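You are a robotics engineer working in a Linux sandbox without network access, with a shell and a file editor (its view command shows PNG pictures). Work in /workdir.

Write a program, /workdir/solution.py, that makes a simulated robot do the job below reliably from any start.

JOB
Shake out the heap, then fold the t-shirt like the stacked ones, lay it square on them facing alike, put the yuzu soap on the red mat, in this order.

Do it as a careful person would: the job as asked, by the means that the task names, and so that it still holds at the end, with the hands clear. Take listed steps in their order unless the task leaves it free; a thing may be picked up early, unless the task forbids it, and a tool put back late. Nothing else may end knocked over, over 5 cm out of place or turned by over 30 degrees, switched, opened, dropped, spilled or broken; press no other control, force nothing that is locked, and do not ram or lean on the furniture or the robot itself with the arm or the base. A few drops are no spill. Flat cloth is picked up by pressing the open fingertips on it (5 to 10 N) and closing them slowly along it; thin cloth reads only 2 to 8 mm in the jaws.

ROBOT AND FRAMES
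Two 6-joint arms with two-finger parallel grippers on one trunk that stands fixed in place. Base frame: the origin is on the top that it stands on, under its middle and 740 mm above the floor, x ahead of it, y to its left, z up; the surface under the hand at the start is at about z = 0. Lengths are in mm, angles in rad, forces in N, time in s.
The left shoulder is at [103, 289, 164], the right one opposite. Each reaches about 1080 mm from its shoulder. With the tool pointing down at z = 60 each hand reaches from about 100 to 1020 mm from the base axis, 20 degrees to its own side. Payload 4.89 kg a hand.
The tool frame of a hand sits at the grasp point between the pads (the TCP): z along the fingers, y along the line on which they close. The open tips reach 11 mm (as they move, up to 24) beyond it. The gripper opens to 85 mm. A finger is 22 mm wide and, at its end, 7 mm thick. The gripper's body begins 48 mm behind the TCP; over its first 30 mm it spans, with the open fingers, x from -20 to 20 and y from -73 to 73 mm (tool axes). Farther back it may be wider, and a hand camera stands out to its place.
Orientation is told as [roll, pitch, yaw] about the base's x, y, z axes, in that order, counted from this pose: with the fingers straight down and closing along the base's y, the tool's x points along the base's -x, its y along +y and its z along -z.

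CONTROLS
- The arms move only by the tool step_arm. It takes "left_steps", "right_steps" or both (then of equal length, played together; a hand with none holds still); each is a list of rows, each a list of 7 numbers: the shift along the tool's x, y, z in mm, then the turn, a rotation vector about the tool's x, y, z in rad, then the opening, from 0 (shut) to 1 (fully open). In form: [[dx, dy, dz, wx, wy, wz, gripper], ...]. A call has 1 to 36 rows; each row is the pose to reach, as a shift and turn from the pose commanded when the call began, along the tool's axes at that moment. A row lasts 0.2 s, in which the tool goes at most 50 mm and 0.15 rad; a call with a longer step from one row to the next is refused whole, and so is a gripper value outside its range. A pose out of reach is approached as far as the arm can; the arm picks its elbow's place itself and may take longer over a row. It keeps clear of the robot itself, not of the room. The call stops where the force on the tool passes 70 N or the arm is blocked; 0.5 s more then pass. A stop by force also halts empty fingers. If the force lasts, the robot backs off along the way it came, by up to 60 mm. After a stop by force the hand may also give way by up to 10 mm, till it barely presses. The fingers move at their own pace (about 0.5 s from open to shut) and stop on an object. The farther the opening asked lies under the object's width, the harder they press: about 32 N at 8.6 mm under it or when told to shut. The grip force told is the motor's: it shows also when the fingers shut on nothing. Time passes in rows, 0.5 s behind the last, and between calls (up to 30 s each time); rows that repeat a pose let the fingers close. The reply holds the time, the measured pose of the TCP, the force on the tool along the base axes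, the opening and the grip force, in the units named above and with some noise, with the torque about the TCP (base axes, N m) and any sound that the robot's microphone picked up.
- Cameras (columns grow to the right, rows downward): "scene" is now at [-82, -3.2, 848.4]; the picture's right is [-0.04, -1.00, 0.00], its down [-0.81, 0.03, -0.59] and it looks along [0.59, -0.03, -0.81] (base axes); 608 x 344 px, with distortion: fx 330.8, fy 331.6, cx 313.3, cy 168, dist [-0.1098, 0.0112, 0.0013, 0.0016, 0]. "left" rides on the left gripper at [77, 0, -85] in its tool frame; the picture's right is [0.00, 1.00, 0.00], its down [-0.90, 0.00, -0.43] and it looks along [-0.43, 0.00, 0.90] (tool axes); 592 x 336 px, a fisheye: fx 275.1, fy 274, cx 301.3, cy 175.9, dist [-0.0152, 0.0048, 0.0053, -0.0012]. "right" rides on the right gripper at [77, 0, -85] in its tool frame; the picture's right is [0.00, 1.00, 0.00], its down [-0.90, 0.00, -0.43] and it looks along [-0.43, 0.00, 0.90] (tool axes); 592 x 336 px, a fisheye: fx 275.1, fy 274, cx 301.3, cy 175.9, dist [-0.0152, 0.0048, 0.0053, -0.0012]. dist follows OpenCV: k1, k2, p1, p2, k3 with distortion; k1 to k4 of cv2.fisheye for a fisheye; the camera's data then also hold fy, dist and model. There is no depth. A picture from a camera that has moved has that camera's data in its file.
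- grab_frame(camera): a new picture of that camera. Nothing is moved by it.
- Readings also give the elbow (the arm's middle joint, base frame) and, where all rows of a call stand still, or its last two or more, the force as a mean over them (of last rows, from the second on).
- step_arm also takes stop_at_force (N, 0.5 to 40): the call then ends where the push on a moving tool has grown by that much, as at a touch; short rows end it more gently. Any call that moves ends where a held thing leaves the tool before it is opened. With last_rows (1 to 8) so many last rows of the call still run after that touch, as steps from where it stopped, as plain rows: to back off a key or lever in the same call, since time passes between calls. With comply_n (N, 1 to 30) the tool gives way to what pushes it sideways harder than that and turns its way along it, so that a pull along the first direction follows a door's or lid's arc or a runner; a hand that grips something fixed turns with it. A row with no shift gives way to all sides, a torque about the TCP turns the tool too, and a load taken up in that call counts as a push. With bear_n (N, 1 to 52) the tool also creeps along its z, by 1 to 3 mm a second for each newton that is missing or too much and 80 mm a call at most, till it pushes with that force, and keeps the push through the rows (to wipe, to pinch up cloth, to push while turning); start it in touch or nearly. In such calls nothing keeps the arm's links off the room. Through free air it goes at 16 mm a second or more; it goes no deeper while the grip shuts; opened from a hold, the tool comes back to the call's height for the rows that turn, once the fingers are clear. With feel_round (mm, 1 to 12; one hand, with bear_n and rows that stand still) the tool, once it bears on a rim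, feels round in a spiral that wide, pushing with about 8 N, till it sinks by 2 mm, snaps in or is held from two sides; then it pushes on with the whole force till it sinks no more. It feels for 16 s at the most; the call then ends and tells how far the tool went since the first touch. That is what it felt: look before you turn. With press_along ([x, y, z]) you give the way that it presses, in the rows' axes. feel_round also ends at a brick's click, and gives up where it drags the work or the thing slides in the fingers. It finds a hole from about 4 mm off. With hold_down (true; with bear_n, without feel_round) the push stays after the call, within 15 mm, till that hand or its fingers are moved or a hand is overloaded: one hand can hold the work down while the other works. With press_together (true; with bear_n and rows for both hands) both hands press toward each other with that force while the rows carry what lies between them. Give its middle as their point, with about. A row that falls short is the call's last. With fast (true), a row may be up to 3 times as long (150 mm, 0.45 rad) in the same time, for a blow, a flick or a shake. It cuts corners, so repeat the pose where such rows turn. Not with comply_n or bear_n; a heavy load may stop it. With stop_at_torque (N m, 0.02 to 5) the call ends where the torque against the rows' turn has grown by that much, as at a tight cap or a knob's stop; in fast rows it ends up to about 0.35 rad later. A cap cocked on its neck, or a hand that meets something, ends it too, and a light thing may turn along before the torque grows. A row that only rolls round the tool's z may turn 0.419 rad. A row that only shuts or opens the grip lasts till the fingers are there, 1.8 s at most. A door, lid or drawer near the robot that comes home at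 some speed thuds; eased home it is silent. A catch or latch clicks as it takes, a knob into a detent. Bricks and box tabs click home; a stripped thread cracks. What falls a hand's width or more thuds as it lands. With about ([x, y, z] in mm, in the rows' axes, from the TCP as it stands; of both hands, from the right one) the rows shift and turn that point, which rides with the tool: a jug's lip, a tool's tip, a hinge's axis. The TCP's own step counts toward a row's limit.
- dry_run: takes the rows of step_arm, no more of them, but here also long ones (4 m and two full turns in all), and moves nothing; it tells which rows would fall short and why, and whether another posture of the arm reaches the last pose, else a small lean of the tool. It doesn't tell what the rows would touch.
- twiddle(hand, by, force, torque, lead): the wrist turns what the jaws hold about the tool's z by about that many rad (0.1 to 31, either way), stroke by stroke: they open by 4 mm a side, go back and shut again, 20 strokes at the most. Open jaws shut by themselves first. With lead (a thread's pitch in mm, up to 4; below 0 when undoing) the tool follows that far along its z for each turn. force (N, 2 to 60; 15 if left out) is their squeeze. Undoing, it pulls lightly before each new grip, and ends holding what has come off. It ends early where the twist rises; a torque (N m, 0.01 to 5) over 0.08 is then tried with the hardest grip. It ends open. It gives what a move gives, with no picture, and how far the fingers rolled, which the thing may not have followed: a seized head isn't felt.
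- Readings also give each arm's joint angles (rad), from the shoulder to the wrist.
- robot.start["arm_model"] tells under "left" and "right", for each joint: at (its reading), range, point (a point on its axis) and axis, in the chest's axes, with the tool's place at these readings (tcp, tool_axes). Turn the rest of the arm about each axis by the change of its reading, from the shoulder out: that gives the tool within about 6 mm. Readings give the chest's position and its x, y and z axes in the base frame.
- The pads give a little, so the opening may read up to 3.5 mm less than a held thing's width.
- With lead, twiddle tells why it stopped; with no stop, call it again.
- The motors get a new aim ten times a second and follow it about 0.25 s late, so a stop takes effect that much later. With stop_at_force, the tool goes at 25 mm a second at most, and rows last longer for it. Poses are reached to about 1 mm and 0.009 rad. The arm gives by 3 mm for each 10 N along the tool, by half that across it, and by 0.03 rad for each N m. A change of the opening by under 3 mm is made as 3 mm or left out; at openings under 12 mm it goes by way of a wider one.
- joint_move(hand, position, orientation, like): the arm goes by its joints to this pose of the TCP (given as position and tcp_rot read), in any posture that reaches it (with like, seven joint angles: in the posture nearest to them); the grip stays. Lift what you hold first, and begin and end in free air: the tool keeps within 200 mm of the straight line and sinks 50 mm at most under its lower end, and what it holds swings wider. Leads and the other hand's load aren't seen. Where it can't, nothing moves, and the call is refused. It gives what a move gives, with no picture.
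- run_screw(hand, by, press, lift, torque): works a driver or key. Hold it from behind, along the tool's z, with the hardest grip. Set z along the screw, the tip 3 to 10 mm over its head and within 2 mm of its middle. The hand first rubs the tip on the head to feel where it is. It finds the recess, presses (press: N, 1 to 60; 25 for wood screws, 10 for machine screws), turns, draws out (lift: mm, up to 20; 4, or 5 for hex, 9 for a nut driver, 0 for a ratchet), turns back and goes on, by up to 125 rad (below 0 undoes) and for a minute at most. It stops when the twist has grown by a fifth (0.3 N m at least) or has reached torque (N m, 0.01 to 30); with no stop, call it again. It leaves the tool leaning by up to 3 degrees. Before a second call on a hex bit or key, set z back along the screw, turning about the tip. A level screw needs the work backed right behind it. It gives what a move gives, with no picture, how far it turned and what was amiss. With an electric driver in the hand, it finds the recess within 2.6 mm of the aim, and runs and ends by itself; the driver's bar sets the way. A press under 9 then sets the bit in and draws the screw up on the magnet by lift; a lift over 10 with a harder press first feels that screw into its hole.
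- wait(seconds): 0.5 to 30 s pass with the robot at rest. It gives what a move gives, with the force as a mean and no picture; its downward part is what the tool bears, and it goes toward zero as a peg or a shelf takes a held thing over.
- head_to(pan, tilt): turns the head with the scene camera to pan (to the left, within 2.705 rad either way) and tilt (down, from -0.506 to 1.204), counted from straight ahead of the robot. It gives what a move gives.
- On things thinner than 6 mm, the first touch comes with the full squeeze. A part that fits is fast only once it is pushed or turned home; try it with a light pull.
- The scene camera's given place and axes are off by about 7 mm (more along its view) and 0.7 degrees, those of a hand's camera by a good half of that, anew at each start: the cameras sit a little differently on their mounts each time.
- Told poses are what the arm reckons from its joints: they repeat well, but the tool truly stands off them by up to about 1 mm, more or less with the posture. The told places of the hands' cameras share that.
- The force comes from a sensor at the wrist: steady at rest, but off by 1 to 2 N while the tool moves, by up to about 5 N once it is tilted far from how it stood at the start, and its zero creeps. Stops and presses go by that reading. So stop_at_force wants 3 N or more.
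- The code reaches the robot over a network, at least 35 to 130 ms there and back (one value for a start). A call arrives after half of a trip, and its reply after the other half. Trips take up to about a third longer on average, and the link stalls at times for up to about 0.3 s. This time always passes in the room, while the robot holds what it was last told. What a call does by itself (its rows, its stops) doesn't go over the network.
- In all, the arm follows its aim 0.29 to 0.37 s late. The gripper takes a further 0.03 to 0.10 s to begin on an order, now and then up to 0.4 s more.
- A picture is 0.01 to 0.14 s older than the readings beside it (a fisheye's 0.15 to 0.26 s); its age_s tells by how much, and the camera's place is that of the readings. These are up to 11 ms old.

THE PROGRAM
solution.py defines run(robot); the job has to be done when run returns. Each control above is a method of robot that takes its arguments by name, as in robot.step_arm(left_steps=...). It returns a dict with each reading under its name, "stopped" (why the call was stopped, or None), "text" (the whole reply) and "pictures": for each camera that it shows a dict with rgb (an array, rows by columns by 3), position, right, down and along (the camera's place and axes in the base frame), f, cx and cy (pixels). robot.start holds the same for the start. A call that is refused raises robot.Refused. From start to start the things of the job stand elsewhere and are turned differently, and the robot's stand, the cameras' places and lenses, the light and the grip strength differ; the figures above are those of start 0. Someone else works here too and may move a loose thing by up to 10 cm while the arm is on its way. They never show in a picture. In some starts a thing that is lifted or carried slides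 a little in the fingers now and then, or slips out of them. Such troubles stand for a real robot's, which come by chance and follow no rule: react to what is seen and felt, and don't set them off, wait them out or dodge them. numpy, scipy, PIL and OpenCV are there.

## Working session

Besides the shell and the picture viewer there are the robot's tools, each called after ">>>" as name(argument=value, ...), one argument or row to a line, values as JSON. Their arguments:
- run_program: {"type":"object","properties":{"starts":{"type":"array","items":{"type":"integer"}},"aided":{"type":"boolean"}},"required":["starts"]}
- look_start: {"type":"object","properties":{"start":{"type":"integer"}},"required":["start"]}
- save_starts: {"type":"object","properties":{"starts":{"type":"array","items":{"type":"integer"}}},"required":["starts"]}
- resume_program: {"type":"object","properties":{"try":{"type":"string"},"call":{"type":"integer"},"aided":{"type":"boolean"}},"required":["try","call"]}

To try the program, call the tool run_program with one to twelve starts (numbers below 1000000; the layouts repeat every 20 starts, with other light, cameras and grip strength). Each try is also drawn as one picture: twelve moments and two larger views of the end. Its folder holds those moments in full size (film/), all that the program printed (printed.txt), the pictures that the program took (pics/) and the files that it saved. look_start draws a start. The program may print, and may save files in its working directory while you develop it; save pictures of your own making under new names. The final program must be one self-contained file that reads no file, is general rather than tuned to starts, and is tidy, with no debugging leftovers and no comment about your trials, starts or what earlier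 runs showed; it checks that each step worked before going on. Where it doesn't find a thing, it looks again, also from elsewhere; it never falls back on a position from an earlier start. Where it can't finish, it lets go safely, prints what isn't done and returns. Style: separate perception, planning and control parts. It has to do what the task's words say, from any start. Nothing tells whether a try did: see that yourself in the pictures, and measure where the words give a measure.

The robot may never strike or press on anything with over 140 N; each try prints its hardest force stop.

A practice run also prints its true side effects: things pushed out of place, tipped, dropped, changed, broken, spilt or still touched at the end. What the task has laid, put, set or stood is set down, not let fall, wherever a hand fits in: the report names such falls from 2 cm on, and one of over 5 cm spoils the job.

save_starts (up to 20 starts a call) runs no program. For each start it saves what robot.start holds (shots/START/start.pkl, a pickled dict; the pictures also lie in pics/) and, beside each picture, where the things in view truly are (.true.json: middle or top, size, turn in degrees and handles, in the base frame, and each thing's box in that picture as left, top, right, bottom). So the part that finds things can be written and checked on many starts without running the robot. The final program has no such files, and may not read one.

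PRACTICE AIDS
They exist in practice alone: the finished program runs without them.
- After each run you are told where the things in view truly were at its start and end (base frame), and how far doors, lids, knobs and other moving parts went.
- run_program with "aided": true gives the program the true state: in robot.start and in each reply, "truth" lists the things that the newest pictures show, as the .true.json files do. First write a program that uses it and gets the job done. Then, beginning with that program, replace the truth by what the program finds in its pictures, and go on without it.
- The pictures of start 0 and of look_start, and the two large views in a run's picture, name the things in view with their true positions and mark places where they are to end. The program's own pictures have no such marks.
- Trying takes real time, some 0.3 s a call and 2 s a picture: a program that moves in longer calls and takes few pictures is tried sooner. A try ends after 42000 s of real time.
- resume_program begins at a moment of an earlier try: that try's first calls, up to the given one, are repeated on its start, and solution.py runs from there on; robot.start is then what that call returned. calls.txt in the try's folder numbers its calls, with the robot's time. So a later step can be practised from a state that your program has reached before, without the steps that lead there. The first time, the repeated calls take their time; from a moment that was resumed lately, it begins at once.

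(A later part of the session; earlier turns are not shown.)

View /workdir/dev/a.png

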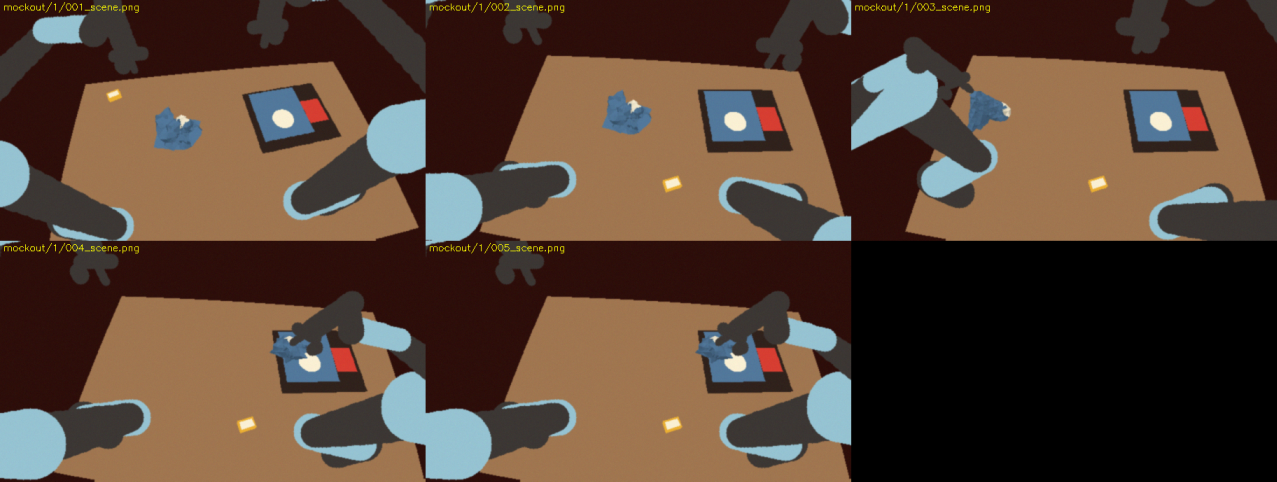

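```bash
cd /workdir; ls dev dev/src runs; wc -l dev/src/*.py dev/*.py
```

```text
dev:
a.png
b.png
build_exp.sh
caps.py
e.py
kin.py
ld.py
lib0.py
m0.txt
m1.txt
mock.py
mockout
mont.py
src
t.py

dev/src:
a_base.py
b_see.py
c_control.py
x_exp.py

runs:
002_start1
003_start0
004_start0
004_start1
004_start8
  112 dev/src/a_base.py
   46 dev/src/b_see.py
  108 dev/src/c_control.py
  184 dev/src/x_exp.py
   34 dev/caps.py
   45 dev/e.py
   36 dev/kin.py
    5 dev/ld.py
  105 dev/lib0.py
  197 dev/mock.py
   15 dev/mont.py
   30 dev/t.py
  917 total
```

```bash
cd /workdir/dev/src; cat a_base.py b_see.py c_control.py
```

```text
from collections import namedtuple

import cv2
import numpy as np
from scipy import ndimage, optimize
from scipy.spatial import cKDTree
from scipy.spatial.transform import Rotation

LEFT, RIGHT = HANDS = ("left", "right")
OTHER = {LEFT: RIGHT, RIGHT: LEFT}
SIDE = {LEFT: 1.0, RIGHT: -1.0}


class Failed(Exception):
    """A step could not be done; the message says which."""


# ---------------------------------------------------------------- geometry

def vec(*values):
    return np.array(values, float)


def norm(v):
    return np.linalg.norm(v, axis=-1)


def unit(v):
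    return np.asarray(v, float) / max(norm(v), 1e-9)


def heading(angle):
    return vec(np.cos(angle), np.sin(angle))


def angle_of(v):
    return float(np.arctan2(v[1], v[0]))


def left_of(v):
    return vec(-v[1], v[0])


def wrap(angle, period=2 * np.pi):
    return (angle + period / 2) % period - period / 2


def at(xy, z):
    return vec(xy[0], xy[1], z)


def tool_axes(yaw=0.0, lean=(0.0, 0.0)):
    """Tool pointing down, turned by yaw, its tips then swung toward lean by that many rad."""
    upright = Rotation.from_euler("z", yaw).as_matrix() @ np.diag([-1.0, 1.0, -1.0])
    return Rotation.from_rotvec([lean[1], -lean[0], 0.0]).as_matrix() @ upright


def tip_reach(opening):
    """How far the fingertips reach beyond the TCP at this opening."""
    return np.sqrt(57.15 ** 2 - (opening / 2 - 5) ** 2) - 33.0


class Grid:
    """Square cells on the table; array axes are the base's x and y."""

    def __init__(self, low, high, cell):
        self.low, self.cell = np.asarray(low, float), cell
        axes = [np.arange(a, b, cell) for a, b in zip(self.low, high)]
        self.points = np.stack(np.meshgrid(*axes, indexing="ij"), -1)
        self.shape = self.points.shape[:2]

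    def sample(self, image, points):
        index = (np.asarray(points, float) - self.low) / self.cell
        flat = index.reshape(-1, 2).T
        values = ndimage.map_coordinates(image.astype(np.float32), flat, order=1, mode="nearest")
        return values.reshape(index.shape[:-1])

    def fill(self, polygon):
        mask = np.zeros(self.shape, np.uint8)
        index = (np.asarray(polygon) - self.low)[:, ::-1] / self.cell
        cv2.fillPoly(mask, [np.round(index * 8).astype(np.int32)], 1, shift=3)
        return mask > 0

    def outline(self, mask):
        """The outer edge of a region as points, counter-clockwise."""
        found, _ = cv2.findContours(mask.astype(np.uint8), cv2.RETR_EXTERNAL, cv2.CHAIN_APPROX_NONE)
        points = max(found, key=len)[:, 0, ::-1] * self.cell + self.low
        return points if cv2.contourArea(points.astype(np.float32), True) > 0 else points[::-1]

    def area(self, mask):
        return float(mask.sum()) * self.cell ** 2


def project(picture, points):
    """Pixels at which base-frame points show in a picture; far outside it where they can't."""
    offset = np.asarray(points, float) - picture["position"]
    x, y, z = (offset @ np.asarray(picture[axis]) for axis in ("right", "down", "along"))
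    k = picture["dist"]
    if picture["model"] == "fisheye":
        radius = np.hypot(x, y) + 1e-9
        slant = np.arctan2(radius, z)
        scale = slant * np.polyval([k[3], k[2], k[1], k[0], 1.0], slant ** 2) / radius
        u, v, inside = x * scale, y * scale, slant < 1.05
    else:
        x, y = x / np.maximum(z, 1e-3), y / np.maximum(z, 1e-3)
        r2 = x * x + y * y
        scale = np.polyval([k[4], k[1], k[0], 1.0], r2)
        u = x * scale + 2 * k[2] * x * y + k[3] * (r2 + 2 * x * x)
        v = y * scale + 2 * k[3] * x * y + k[2] * (r2 + 2 * y * y)
        inside = r2 < 2.6
    pixels = np.stack([picture["cx"] + picture["f"] * u, picture["cy"] + picture["fy"] * v], -1)
    return np.where(inside[..., None], pixels, -1000.0)


# -------------------------------------------------------------- perception

TABLE = Grid((90, -700), (830, 620), 2.5)


def plan_view(picture, grid, z=0.0):
    """The picture as seen from straight above at height z, and where it is valid."""
    points = np.dstack([grid.points, np.full(grid.shape, float(z))])
    pixels = project(picture, points).astype(np.float32)
    rows, columns = picture["rgb"].shape[:2]
    valid = ((pixels > 1) & (pixels < (columns - 2, rows - 2))).all(-1)
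    image = cv2.remap(np.ascontiguousarray(picture["rgb"]), pixels[..., 0], pixels[..., 1], cv2.INTER_LINEAR)
    return image.astype(np.float32), valid


def hidden_by(chains, picture, grid, z=0.0, radius=68.0):
    """The cells that chains of thick links hide from a camera."""
    eye = np.asarray(picture["position"])
    rays = np.dstack([grid.points, np.full(grid.shape, float(z))])[::2, ::2] - eye
    rays /= norm(rays)[..., None]
    hidden = np.zeros(rays.shape[:2], bool)
    for chain in chains:
        for start, end in zip(chain, chain[1:]):
            for centre in np.linspace(start, end, 2 + int(norm(end - start) / 50)) - eye:
                hidden |= rays @ centre > np.sqrt(max(centre @ centre - radius ** 2, 0))
    return np.kron(hidden, np.ones((2, 2), bool))[:grid.shape[0], :grid.shape[1]]


def blueness(image):
    smooth = cv2.GaussianBlur(image, (0, 0), 0.8) + 6.0
    return np.log(smooth[..., 2] / smooth[..., 0])


def regions(mask, least=1):
    labels, count = ndimage.label(mask)
    sizes = np.bincount(labels.ravel(), minlength=count + 1)
    return [labels == i for i in np.argsort(-sizes[1:]) + 1 if sizes[i] >= least]


def cloth_mask(image, valid):
    blue = blueness(image)
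    wood = np.median(blue[valid & (blue < -0.25)])
    mask = ndimage.binary_opening(valid & (blue > wood + 0.48), iterations=2)
    return ndimage.binary_fill_holes(mask)


# ----------------------------------------------------------------- control

Goal = namedtuple("Goal", "position axes opening", defaults=(None, None, None))
Leg = namedtuple("Leg", "goals pace rows", defaults=(45.0, 1))

SLOW, STEADY, BRISK, QUICK = 12.0, 45.0, 70.0, 110.0     # mm a row
FULL_OPENING = 85.0
MOST_ROWS = 36


def rest(rows=2):
    return Leg({}, rows=rows)


class Arms:
    """Moves both hands through base-frame goals and keeps the newest readings."""

    def __init__(self, robot):
        self.robot = robot
        self.reading = robot.start
        self.aim = {h: Goal(self.position(h), self.axes(h), min(self.opening(h), FULL_OPENING)) for h in HANDS}

    def position(self, hand):
        return vec(*self.reading[hand + "_position"])

    def axes(self, hand):
        return Rotation.from_euler("xyz", self.reading[hand + "_tcp_rot"]).as_matrix() @ tool_axes()

    def opening(self, hand):
        return float(self.reading[hand + "_gripper_width"])

    def force(self, hand):
        return vec(*self.reading[hand + "_ft_force"])

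    def links(self, hand):
        """Points along an arm, from its foot to the TCP, as chains of straight links."""
        model = self.robot.start["arm_model"][hand]
        turn, shift = np.eye(3), vec(*self.reading["chest position"])
        points, axes = [], []
        for point, axis, zero, now in zip(model["point"], model["axis"], model["at"], self.reading[hand + "_joint angles"]):
            points.append(turn @ point + shift)
            axes.append(turn @ axis)
            step = Rotation.from_rotvec(axes[-1] * (now - zero)).as_matrix()
            turn, shift = step @ turn, step @ (shift - points[-1]) + points[-1]
        foot, shoulder, _, elbow, wrist, knuckle, flange = points
        inward = shoulder - foot
        return [at(foot, 0), foot, foot + 1.15 * inward, shoulder, elbow + inward, elbow, wrist, knuckle,
                self.position(hand) - 242 * self.axes(hand)[:, 2], self.position(hand)]

    def picture(self, camera):
        return self.robot.grab_frame(camera=camera)["pictures"][camera]

    def turn_head(self, pan, tilt):
        self.reading = self.robot.head_to(pan=float(pan), tilt=float(tilt))

    def _path(self, legs):
        """The goals of all rows, for the hands that the legs name."""
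        now = {h: self.aim[h] for h in HANDS if any(h in leg.goals for leg in legs)} or dict(self.aim)
        path = []
        for leg in legs:
            end = {h: Goal(*(old if new is None else new for old, new in zip(now[h], leg.goals.get(h, Goal()))))
                   for h in now}
            turns = {h: Rotation.from_matrix(now[h].axes.T @ end[h].axes).as_rotvec() for h in now}
            need = max(max(norm(end[h].position - now[h].position), 330 * norm(turns[h])) for h in now)
            count = max(leg.rows, int(np.ceil(need / leg.pace)))
            for share in np.arange(1, count + 1) / count:
                path.append({h: Goal(now[h].position + share * (end[h].position - now[h].position),
                                     now[h].axes @ Rotation.from_rotvec(share * turns[h]).as_matrix(),
                                     now[h].opening + share * (end[h].opening - now[h].opening)) for h in now})
            now = end
        return path

    def _rows(self, path):
        steps = {}
        for hand in path[0]:
            origin, axes, _ = self.aim[hand]
            steps[hand + "_steps"] = [
                [*(axes.T @ (goal.position - origin)).tolist(),
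                 *Rotation.from_matrix(axes.T @ goal.axes).as_rotvec().tolist(),
                 float(np.clip(goal.opening / FULL_OPENING, 0, 1))] for goal in (row[hand] for row in path)]
        return steps

    def can_reach(self, *legs):
        """Whether the arms could follow these legs, by a dry run."""
        path = self._path([leg._replace(pace=1e6, rows=1) for leg in legs])
        return "fall short" not in self.robot.dry_run(**self._rows(path))["text"]

    def move(self, *legs, **options):
        """Follow the legs. Tells whether the hands arrived without a stop."""
        path = self._path(legs)
        fast = {"fast": True} if max(leg.pace for leg in legs) > STEADY else {}
        calls = int(np.ceil(len(path) / MOST_ROWS))
        for index in np.array_split(np.arange(len(path)), calls):
            part = path[index[0]:index[-1] + 1]
            self.reading = self.robot.step_arm(**self._rows(part), **fast, **options)
            arrived = not self.reading["stopped"]
            for hand, goal in part[-1].items():
                missed = norm(self.position(hand) - goal.position) > 25 or "short" in self.reading["text"].split("time_s")[0]
                still = len(part) > 1 and norm(goal.position - part[-2][hand].position) < 1
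                arrived = arrived and not missed
                if missed or self.reading["stopped"] or "bear_n" in options or (still and norm(self.force(hand)) < 3):
                    goal = Goal(self.position(hand), self.axes(hand), goal.opening)
                self.aim[hand] = goal
            if not arrived:
                return False
        return True
```

```bash
cd /workdir/dev/src; cat x_exp.py
```

```text
import pickle, time
STARTS=%STARTS%
Pinch=namedtuple('Pinch','anchor outward opening yaw')
class X:
    def __init__(s,robot):
        s.robot=robot; s.arms=Arms(robot); s.n=0; s.f=open('log.txt','w'); s.t0=time.time()
        p=vec(*robot.start['left_position'],*robot.start['right_position']); s.idx=int(np.argmin([norm(p-q) for q in np.array(STARTS)]))
        s.T={t['name']:t for t in robot.start['truth']}; s.bear=s.idx%2==1
        for name in('step_arm','dry_run','grab_frame'):
            def wrapf(name=name,f=getattr(robot,name)):
                def g(**k):
                    r=f(**k)
                    for t in r.get('truth') or []: s.T[t['name']]=t
                    if name=='step_arm': s.log(f"  t={r['time_s']} real={time.time()-s.t0:.0f}",*[f"{h[0]}:{np.round(r[h+'_position'])} F{np.round(r[h+'_ft_force'])} w{r[h+'_gripper_width']}" for h in HANDS],str(r['stopped'] or '')[:90],r['text'].split('time_s')[0][:200], [l for l in r['text'].split('\n') if 'sound' in l or 'short' in l])
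                    if name=='dry_run' and 'short' in r['text']: s.log('  dry',r['text'][:150])
                    return r
                return g
            setattr(s,'_'+name,wrapf())
        class P:pass
        P=P();P.start=robot.start;P.step_arm=s._step_arm;P.dry_run=s._dry_run;P.grab_frame=s._grab_frame;P.head_to=robot.head_to;s.arms.robot=P
    def log(s,*a): print(*a,file=s.f,flush=True)
    def pic(s,cam,tag,extra=None):
        p=s.arms.picture(cam); s.n+=1
        pickle.dump(dict(pic=p,truth=dict(s.T),reading={k:v for k,v in s.arms.reading.items() if k not in('pictures','text')},links=[s.arms.links(h) for h in HANDS],extra=extra),open(f'd{s.n:03d}_{tag}_{cam}.pkl','wb'))
        return p
    def K(s):
        t=s.T['blue t-shirt']; return np.array(t['own_corners']+[t['neck']],float)[:,:2]
    def scene(s,tag):
        p=s.pic('scene',tag); im,ok=plan_view(p,TABLE,5)
        ok&=~hidden_by([s.arms.links(h) for h in HANDS],p,TABLE)&~s.tray
        t=s.T['blue t-shirt']; s.log(tag,'open',t['lies_open'],t['own_corners'],t['neck'])
        return regions(cloth_mask(im,ok))[0]
    def near(s,hand,xy,tag):
        p=s.pic(hand,tag,xy); g=Grid(xy-110,xy+110,1.5); im,ok=plan_view(p,g,5)
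        return g,regions(cloth_mask(im,ok))[0]
def yaw_for(hand,u): 
    c=-SIDE[hand]*np.pi/4
    return wrap(angle_of(u)-np.pi/2-c,np.pi)+c
def tip(grid,mask,u,depth):
    P=grid.points[mask]; d=P@u; e=P[d>d.max()-4]; e=e[len(e)//2]
    w=unit(e-P[norm(P-e)<50].mean(0)); return e-w*depth,w
SURVEY={LEFT:Goal(vec(400,340,420),tool_axes(),30.),RIGHT:Goal(vec(400,-130,420),tool_axes(),30.)}
def hover(x,P,extra={}):
    return x.arms.move(Leg({**{h:Goal(at(p.anchor+p.outward*p.opening/2,110),tool_axes(p.yaw),p.opening) for h,p in P.items()},**extra},BRISK),rest(2))
def pinch(x,P,floor=2.,lean=0.):
    A=x.arms
    def goal(p,w,dz): return Goal(at(p.anchor+p.outward*(w/2+1),tip_reach(w)+dz),tool_axes(p.yaw,-p.outward*lean),w)
    A.move(Leg({h:goal(p,p.opening,floor+22) for h,p in P.items()}),Leg({h:goal(p,p.opening,floor+(2 if x.bear else -2.5)) for h,p in P.items()},SLOW))
    legs=[Leg({h:goal(p,p.opening*f,floor+(2 if x.bear else -2.5)) for h,p in P.items()}) for f in np.linspace(1,0,8)[1:]]
    if x.bear: A.move(rest(2),*legs,bear_n=7)
    else: A.move(*legs)
def pick_tip(x,hand,mask,u,tag):
    a,w=tip(TABLE,mask,u,30); hover(x,{hand:Pinch(a,w,46.,yaw_for(hand,w))})
    g,m=x.near(hand,a,tag); m&=norm(g.points-a)<70
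    a,w=tip(g,m,w,32); pinch(x,{hand:Pinch(a,w,46.,yaw_for(hand,w))})
def trail(x,hand):
    A=x.arms; s=SIDE[hand]; o=OTHER[hand]; top=vec(430,100-s*220,700); p=A.position(hand)
    A.move(Leg({hand:Goal(at(p,140)),o:Goal(opening=40.)},BRISK,2),Leg({hand:Goal(at((p+top)/2,420),tool_axes(0,(0,-s*.6))),o:Goal(vec(380,s*-1*(330 if s>0 else 600),330),tool_axes())},BRISK),Leg({hand:Goal(top,tool_axes(0,(0,-s*1.1)))},BRISK),
        *[Leg({hand:Goal(top+vec(d,0,-abs(d)))},QUICK) for d in(50,-50,50,0)],rest(1),
        Leg({hand:Goal(vec(430,90+s*340,140),tool_axes(0,(0,-s*.5))),o:Goal(SURVEY[o].position+vec(0,-s*20,0))},60.),rest(1))
def formation(centre,d,width,z,yaws,lean):
    n=left_of(d)*np.sign(d[0]); th=angle_of(d*np.sign(d[0]))
    return {h:Goal(at(centre+n*SIDE[h]*width/2,z),tool_axes(yaws[h]+th,-d*lean)) for h in HANDS}
def hang_and_lay(x,width,length,d,end,tag,keep_yaw=True):
    A=x.arms; pl,pr=A.position(LEFT),A.position(RIGHT); th=angle_of((pl-pr)[:2])-np.pi/2
    yaws={h:(angle_of(-A.axes(h)[:2,0])-th if keep_yaw else 0.) for h in HANDS}
    z=min(length+50,520); c=vec(430,110); e=vec(1,0)
    A.move(Leg({h:Goal(A.position(h)+vec(0,0,70)) for h in HANDS},BRISK),Leg(formation(c,e,width,z,yaws,0),BRISK),rest(1))
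    A.move(Leg(formation(c,e,width+260,z,yaws,0)),stop_at_force=3)
    width=norm(A.position(LEFT)-A.position(RIGHT)); x.log(tag,'taut',width); width-=9
    A.move(Leg(formation(c,e,width,z,yaws,0)),*[Leg(formation(c+e*k,e,width,z-abs(k)/2,yaws,0),QUICK) for k in(50,-50,50,0)],rest(1))
    x.pic('scene',tag+'_hang')
    start=end-d*(length+30); back=d[0]<0
    A.move(Leg(formation(start,d,width,length+45,yaws,.9 if back else .3),BRISK),rest(2),Leg(formation(end-d*30,d,width,48,yaws,.45),40.),Leg(formation(end,d,width-6,38,yaws,.45),20.),rest(1))
    x.pic('scene',tag+'_laid')
    A.move(Leg({h:Goal(opening=34.) for h in HANDS}),Leg({h:Goal(A.position(h)+at(d*30,35)) for h in HANDS},25.),Leg({h:Goal(A.position(h)+at(d*20,140)) for h in HANDS},BRISK),Leg(SURVEY,QUICK),rest(2))
    x.pic(LEFT,tag+'_survey');x.pic(RIGHT,tag+'_survey')
    return x.scene(tag+'_survey')
def by_y(a,b): return {LEFT:a,RIGHT:b} if a.anchor[1]>b.anchor[1] else {LEFT:b,RIGHT:a}
def with_yaw(P): return {h:p._replace(yaw=yaw_for(h,p.outward)) for h,p in P.items()}
def choose(x,a,b,ends):
    """assignment and yaw by dry run"""
    opts=[]
    for k,(l,r) in enumerate((((a,ends[0]),(b,ends[1])),((b,ends[1]),(a,ends[0])))):
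        for fl in(0,1):
            for fr in(0,1):
                P=with_yaw({LEFT:l[0],RIGHT:r[0]}); P={h:p._replace(yaw=wrap(p.yaw+np.pi*f)) for (h,p),f in zip(P.items(),(fl,fr))}
                cost=(r[0].anchor[1]+r[1][1]-l[0].anchor[1]-l[1][1])/200+fl+fr+sum(3*(norm(q[0].anchor-(60,420*sg))<300) for q,sg in((l,1),(r,-1)))
                opts.append((cost,P,{LEFT:l[1],RIGHT:r[1]}))
    opts.sort(key=lambda t:t[0])
    for c,P,E in opts:
        if x.arms.can_reach(Leg({h:Goal(at(p.anchor+p.outward*25,170),tool_axes(p.yaw)) for h,p in P.items()}),Leg({h:Goal(at(p.anchor+p.outward*25,25)) for h,p in P.items()}),Leg({h:Goal(at(E[h],45),tool_axes(p.yaw,p.outward*.45)) for h,p in P.items()})): return P,E
    x.log('NO OPTION'); return opts[0][1:]
def fold(x,a,b,centre,u,tag,top,floor=2.):
    ends=[p.anchor-2*((p.anchor-centre)@u)*u for p in(a,b)]
    P,E=choose(x,a,b,ends); A=x.arms
    A.move(Leg({h:Goal(at(p.anchor+p.outward*p.opening/2,170),tool_axes(p.yaw)) for h,p in P.items()},QUICK))
    hover(x,P); [x.pic(h,tag+'_hover') for h in HANDS]; pinch(x,P,floor); [x.pic(h,tag+'_held') for h in HANDS]
    legs=[]
    for t in np.linspace(0,1,12 if top>15 else 9)[1:]:
        g={}
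        for h,p in P.items():
            r=norm(E[h]-p.anchor)/2; th=np.pi*t
            g[h]=Goal(at(p.anchor-u*r*(1-np.cos(th)),26+top*t+.78*r*np.sin(th)),tool_axes(p.yaw,u*.5*t))
        legs.append(Leg(g))
    A.move(*legs,rest(1)); x.pic('scene',tag+'_over')
    A.move(Leg({h:Goal(A.position(h)+vec(0,0,4),opening=28.) for h in HANDS},rows=2),Leg({h:Goal(A.position(h)+at(-u*35,25)) for h in HANDS},20.),Leg({h:Goal(A.position(h)+at(-u*35,130)) for h in HANDS},BRISK),Leg(SURVEY,QUICK),rest(2))
    x.pic(LEFT,tag+'_survey');x.pic(RIGHT,tag+'_survey')
    return x.scene(tag+'_survey')
def run(robot):
    x=X(robot); A=x.arms; x.log('idx',x.idx)
    A.turn_head(0.08,1.03)
    mat=x.T['red mat']; mu=heading(np.radians(mat['yaw'])); ma=left_of(mu); M=vec(*mat['top'][:2]); S=M-178*mu
    x.tray=TABLE.fill([M-123*mu+i*195*mu+j*170*ma for i,j in((1,1),(1,-1),(-1,-1),(-1,1))])
    soap=lambda:(vec(*x.T['yuzu soap']['centre'][:2]),wrap(np.radians(x.T['yuzu soap']['yaw'])+np.pi/4,np.pi)-np.pi/4)
    p,yw=soap()
    A.move(Leg({LEFT:Goal(at(p,300),tool_axes(yw),70.),RIGHT:Goal(at(S-(0,0),300),tool_axes(),85.)},BRISK),Leg({LEFT:Goal(at(p,130))}),rest(2))
    x.pic(LEFT,'soap');x.pic(RIGHT,'stack');p,yw=soap()
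    A.move(Leg({LEFT:Goal(at(p,90),tool_axes(yw)),RIGHT:Goal(vec(400,-330,380))}),Leg({LEFT:Goal(at(p,27))},25.),rest(1));x.pic(LEFT,'soaplow')
    A.move(Leg({LEFT:Goal(opening=33.)}),rest(2))
    A.move(Leg({LEFT:Goal(at(p,70))}),Leg({LEFT:Goal(vec(400,400,70))}),Leg({LEFT:Goal(vec(330,330,190))}),Leg({LEFT:Goal(vec(190,0,190),tool_axes(-1.2))}),Leg({LEFT:Goal(vec(140,-90,60))}),Leg({LEFT:Goal(vec(140,-90,28))},SLOW),rest(1))
    x.pic(LEFT,'soapset')
    A.move(Leg({LEFT:Goal(opening=60.)}),rest(1),Leg({LEFT:Goal(vec(140,-90,110))}),Leg({LEFT:Goal(vec(250,50,300))},BRISK),Leg({LEFT:SURVEY[LEFT]},BRISK),rest(2))
    m=x.scene('heap')
    pick_tip(x,LEFT,m,unit(vec(-.3,1)),'heap'); hand=LEFT
    for k in range(4):
        trail(x,hand); m=x.scene(f'trail{k}'); o=OTHER[hand]; x.pic(o,f'trail{k}')
        pick_tip(x,o,m&(abs(TABLE.points[...,0]-430)<250),vec(0,-SIDE[hand]),f'tip{k}')
        gap=A.position(LEFT)-A.position(RIGHT); x.log('gap',norm(gap))
        if k>=1 and norm(gap)>365 or k==2: break
        hand=o
    m=hang_and_lay(x,min(norm(gap),560),340,vec(1,0),vec(655,140),'diag',False)
    w,inset=[(50.,36.),(40.,44.),(44.,28.)][x.idx%3]
    def exposed(K,m):
        O=TABLE.outline(m); return [min(norm(O-k))<24 for k in K]
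    def corner(k,m):
        P=TABLE.points[m]; e=P[norm(P-k).argmin()]; u=unit(e-P[norm(P-e)<55].mean(0)); return Pinch(k-u*34,u,46.,0)
    def face_down_dir(left_is_0,hem):
        far=(not left_is_0)
        if hem: return (-heading(.26),vec(262,44)) if far else (heading(-.26),vec(665,52))
        return (heading(.26),vec(655,150)) if far else (-heading(-.26),vec(260,150))
    for c in range(3):
        K=x.K(); e=exposed(K,m); x.log('exposed',e)
        flat=x.T['blue t-shirt']['lies_open']>.75 or c==2; hemflat=norm(K[0]-K[1])>300
        a=unit(K[4]-(K[0]+K[1])/2); mode='hem' if (e[0] and e[1]) else 'sleeves'
        if c==0 and e[2] and e[3] and x.idx%4<2: mode='sleeves'
        if c==2 and x.idx//3 in(1,2) and norm(K[2]-K[3])>490: mode='shoulders'
        x.log('cycle',c,mode)
        if mode=='hem':
            if hemflat:
                n=unit(K[1]-K[0]); a=left_of(n)*np.sign(left_of(n)@(TABLE.points[m].mean(0)-K[0]))
                p,q=Pinch(K[0]+n*16+a*inset,-a,w,0),Pinch(K[1]-n*16+a*inset,-a,w,0)
            else: p,q=corner(K[0],m),corner(K[1],m)
            width,length=270,450
        elif mode=='sleeves': p,q=corner(K[3],m),corner(K[2],m); width,length=410,390
        else:
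            n=unit(K[2]-K[3]); mid=(K[2]+K[3])/2; a=left_of(n)*np.sign(left_of(n)@a); y,up=((150,68),(200,40))[x.idx//3-1]
            p,q=Pinch(mid-n*y+a*(up-30),a,44.,0),Pinch(mid+n*y+a*(up-30),a,44.,0); width,length=2*y-40,380+up-30
        P=with_yaw(by_y(p,q)); left0=p.anchor[1]>q.anchor[1]
        hover(x,P); [x.pic(h,f'c{c}{mode}_hover') for h in HANDS]; pinch(x,P); [x.pic(h,f'c{c}{mode}_held') for h in HANDS]
        d,end=face_down_dir(left0,mode=='hem')
        if c==0: d,end=vec(1,0),vec(665,140)
        m=hang_and_lay(x,width,length,d,end,f'c{c}{mode}',mode=='shoulders' or (mode=='hem' and hemflat))
    K=x.K(); H=(K[0]+K[1])/2; a=unit(K[4]-H); n=left_of(a); L=norm(K[4]-H)+13; C=H+a*L/2
    if x.T['blue t-shirt']['lies_open'] and x.T['blue t-shirt']['lies_open']<.75: return
    for first,s in enumerate((1,-1) if n[1]>0 else (-1,1)):
        K=x.K(); hem=K[:2][np.argmax(K[:2]@n*s)]; sl=K[2:4][np.argmax(K[2:4]@n*s)]
        m=fold(x,Pinch(hem+a*25-s*n*26,s*n,44.,0),Pinch(sl-a*30-s*n*42,s*n,44.,0),C+s*n*106,s*n,f'side{first}',10+3*first)
    K=x.K(); N=K[4]; H=H+a*((K[0]+K[1])/2-H)@a*0 if False else H
    top=(N-C)@a+13; mid=C+a*(top-L/2)/2
    m=fold(x,Pinch(C+a*(top-48)+n*84,a,60.,0),Pinch(C+a*(top-48)-n*84,a,60.,0),mid,a,'half',24,4.)
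    P=TABLE.points[m]; core=P[abs((P-C)@n)<60]; edge=C+a*np.percentile((core-C)@a,99.5)+n*np.mean(np.percentile((P-C)@n,[1,99]))
    turn=wrap(angle_of(ma)-angle_of(-a)); y0=angle_of(a)-np.pi/2
    y0,turn=min(((wrap(y0+k*np.pi),turn+j*2*np.pi) for k in(0,1) for j in(-1,0,1)),key=lambda t:max(abs(t[0]-.7),abs(t[0]+t[1]-.3)))
    p=Pinch(edge-a*45,a,70.,y0); hover(x,{RIGHT:p},{LEFT:Goal(vec(400,450,420))}); x.pic(RIGHT,'packet_hover'); pinch(x,{RIGHT:p},5.,.1); x.pic(RIGHT,'packet_held')
    far=S+ma*135; r=205
    legs=[Leg({RIGHT:Goal(at(p.anchor-a*r*(1-np.cos(t))*.8,30+r*np.sin(t)),tool_axes(y0))}) for t in(.4,.8,1.2,1.57)]
    A.move(*legs,Leg({RIGHT:Goal(at(p.anchor-a*r*.8,330))})); x.pic('scene','packet_up')
    A.move(Leg({RIGHT:Goal(at((p.anchor-a*r*.8+far)/2,330),tool_axes(y0+turn/2))},BRISK),Leg({RIGHT:Goal(at(far,330),tool_axes(y0+turn))},BRISK),rest(3)); x.pic('scene','packet_over')
    end=S-ma*(122-45)
    A.move(Leg({RIGHT:Goal(at(far,290))},30.),Leg({RIGHT:Goal(at(end+ma*25,100),tool_axes(y0+turn,ma*.5))},30.),Leg({RIGHT:Goal(at(end,86))},SLOW),rest(1)); x.pic('scene','packet_down')
    A.move(Leg({RIGHT:Goal(at(end,92),opening=45.)},rows=2),Leg({RIGHT:Goal(at(end-ma*45,120))},20.),Leg({RIGHT:Goal(at(end-ma*20,220))}),Leg({RIGHT:Goal(at(S,280),tool_axes(angle_of(ma)),85.)},BRISK),rest(2))
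    x.pic(RIGHT,'final'); x.pic('scene','final'); x.log(x.T)
```

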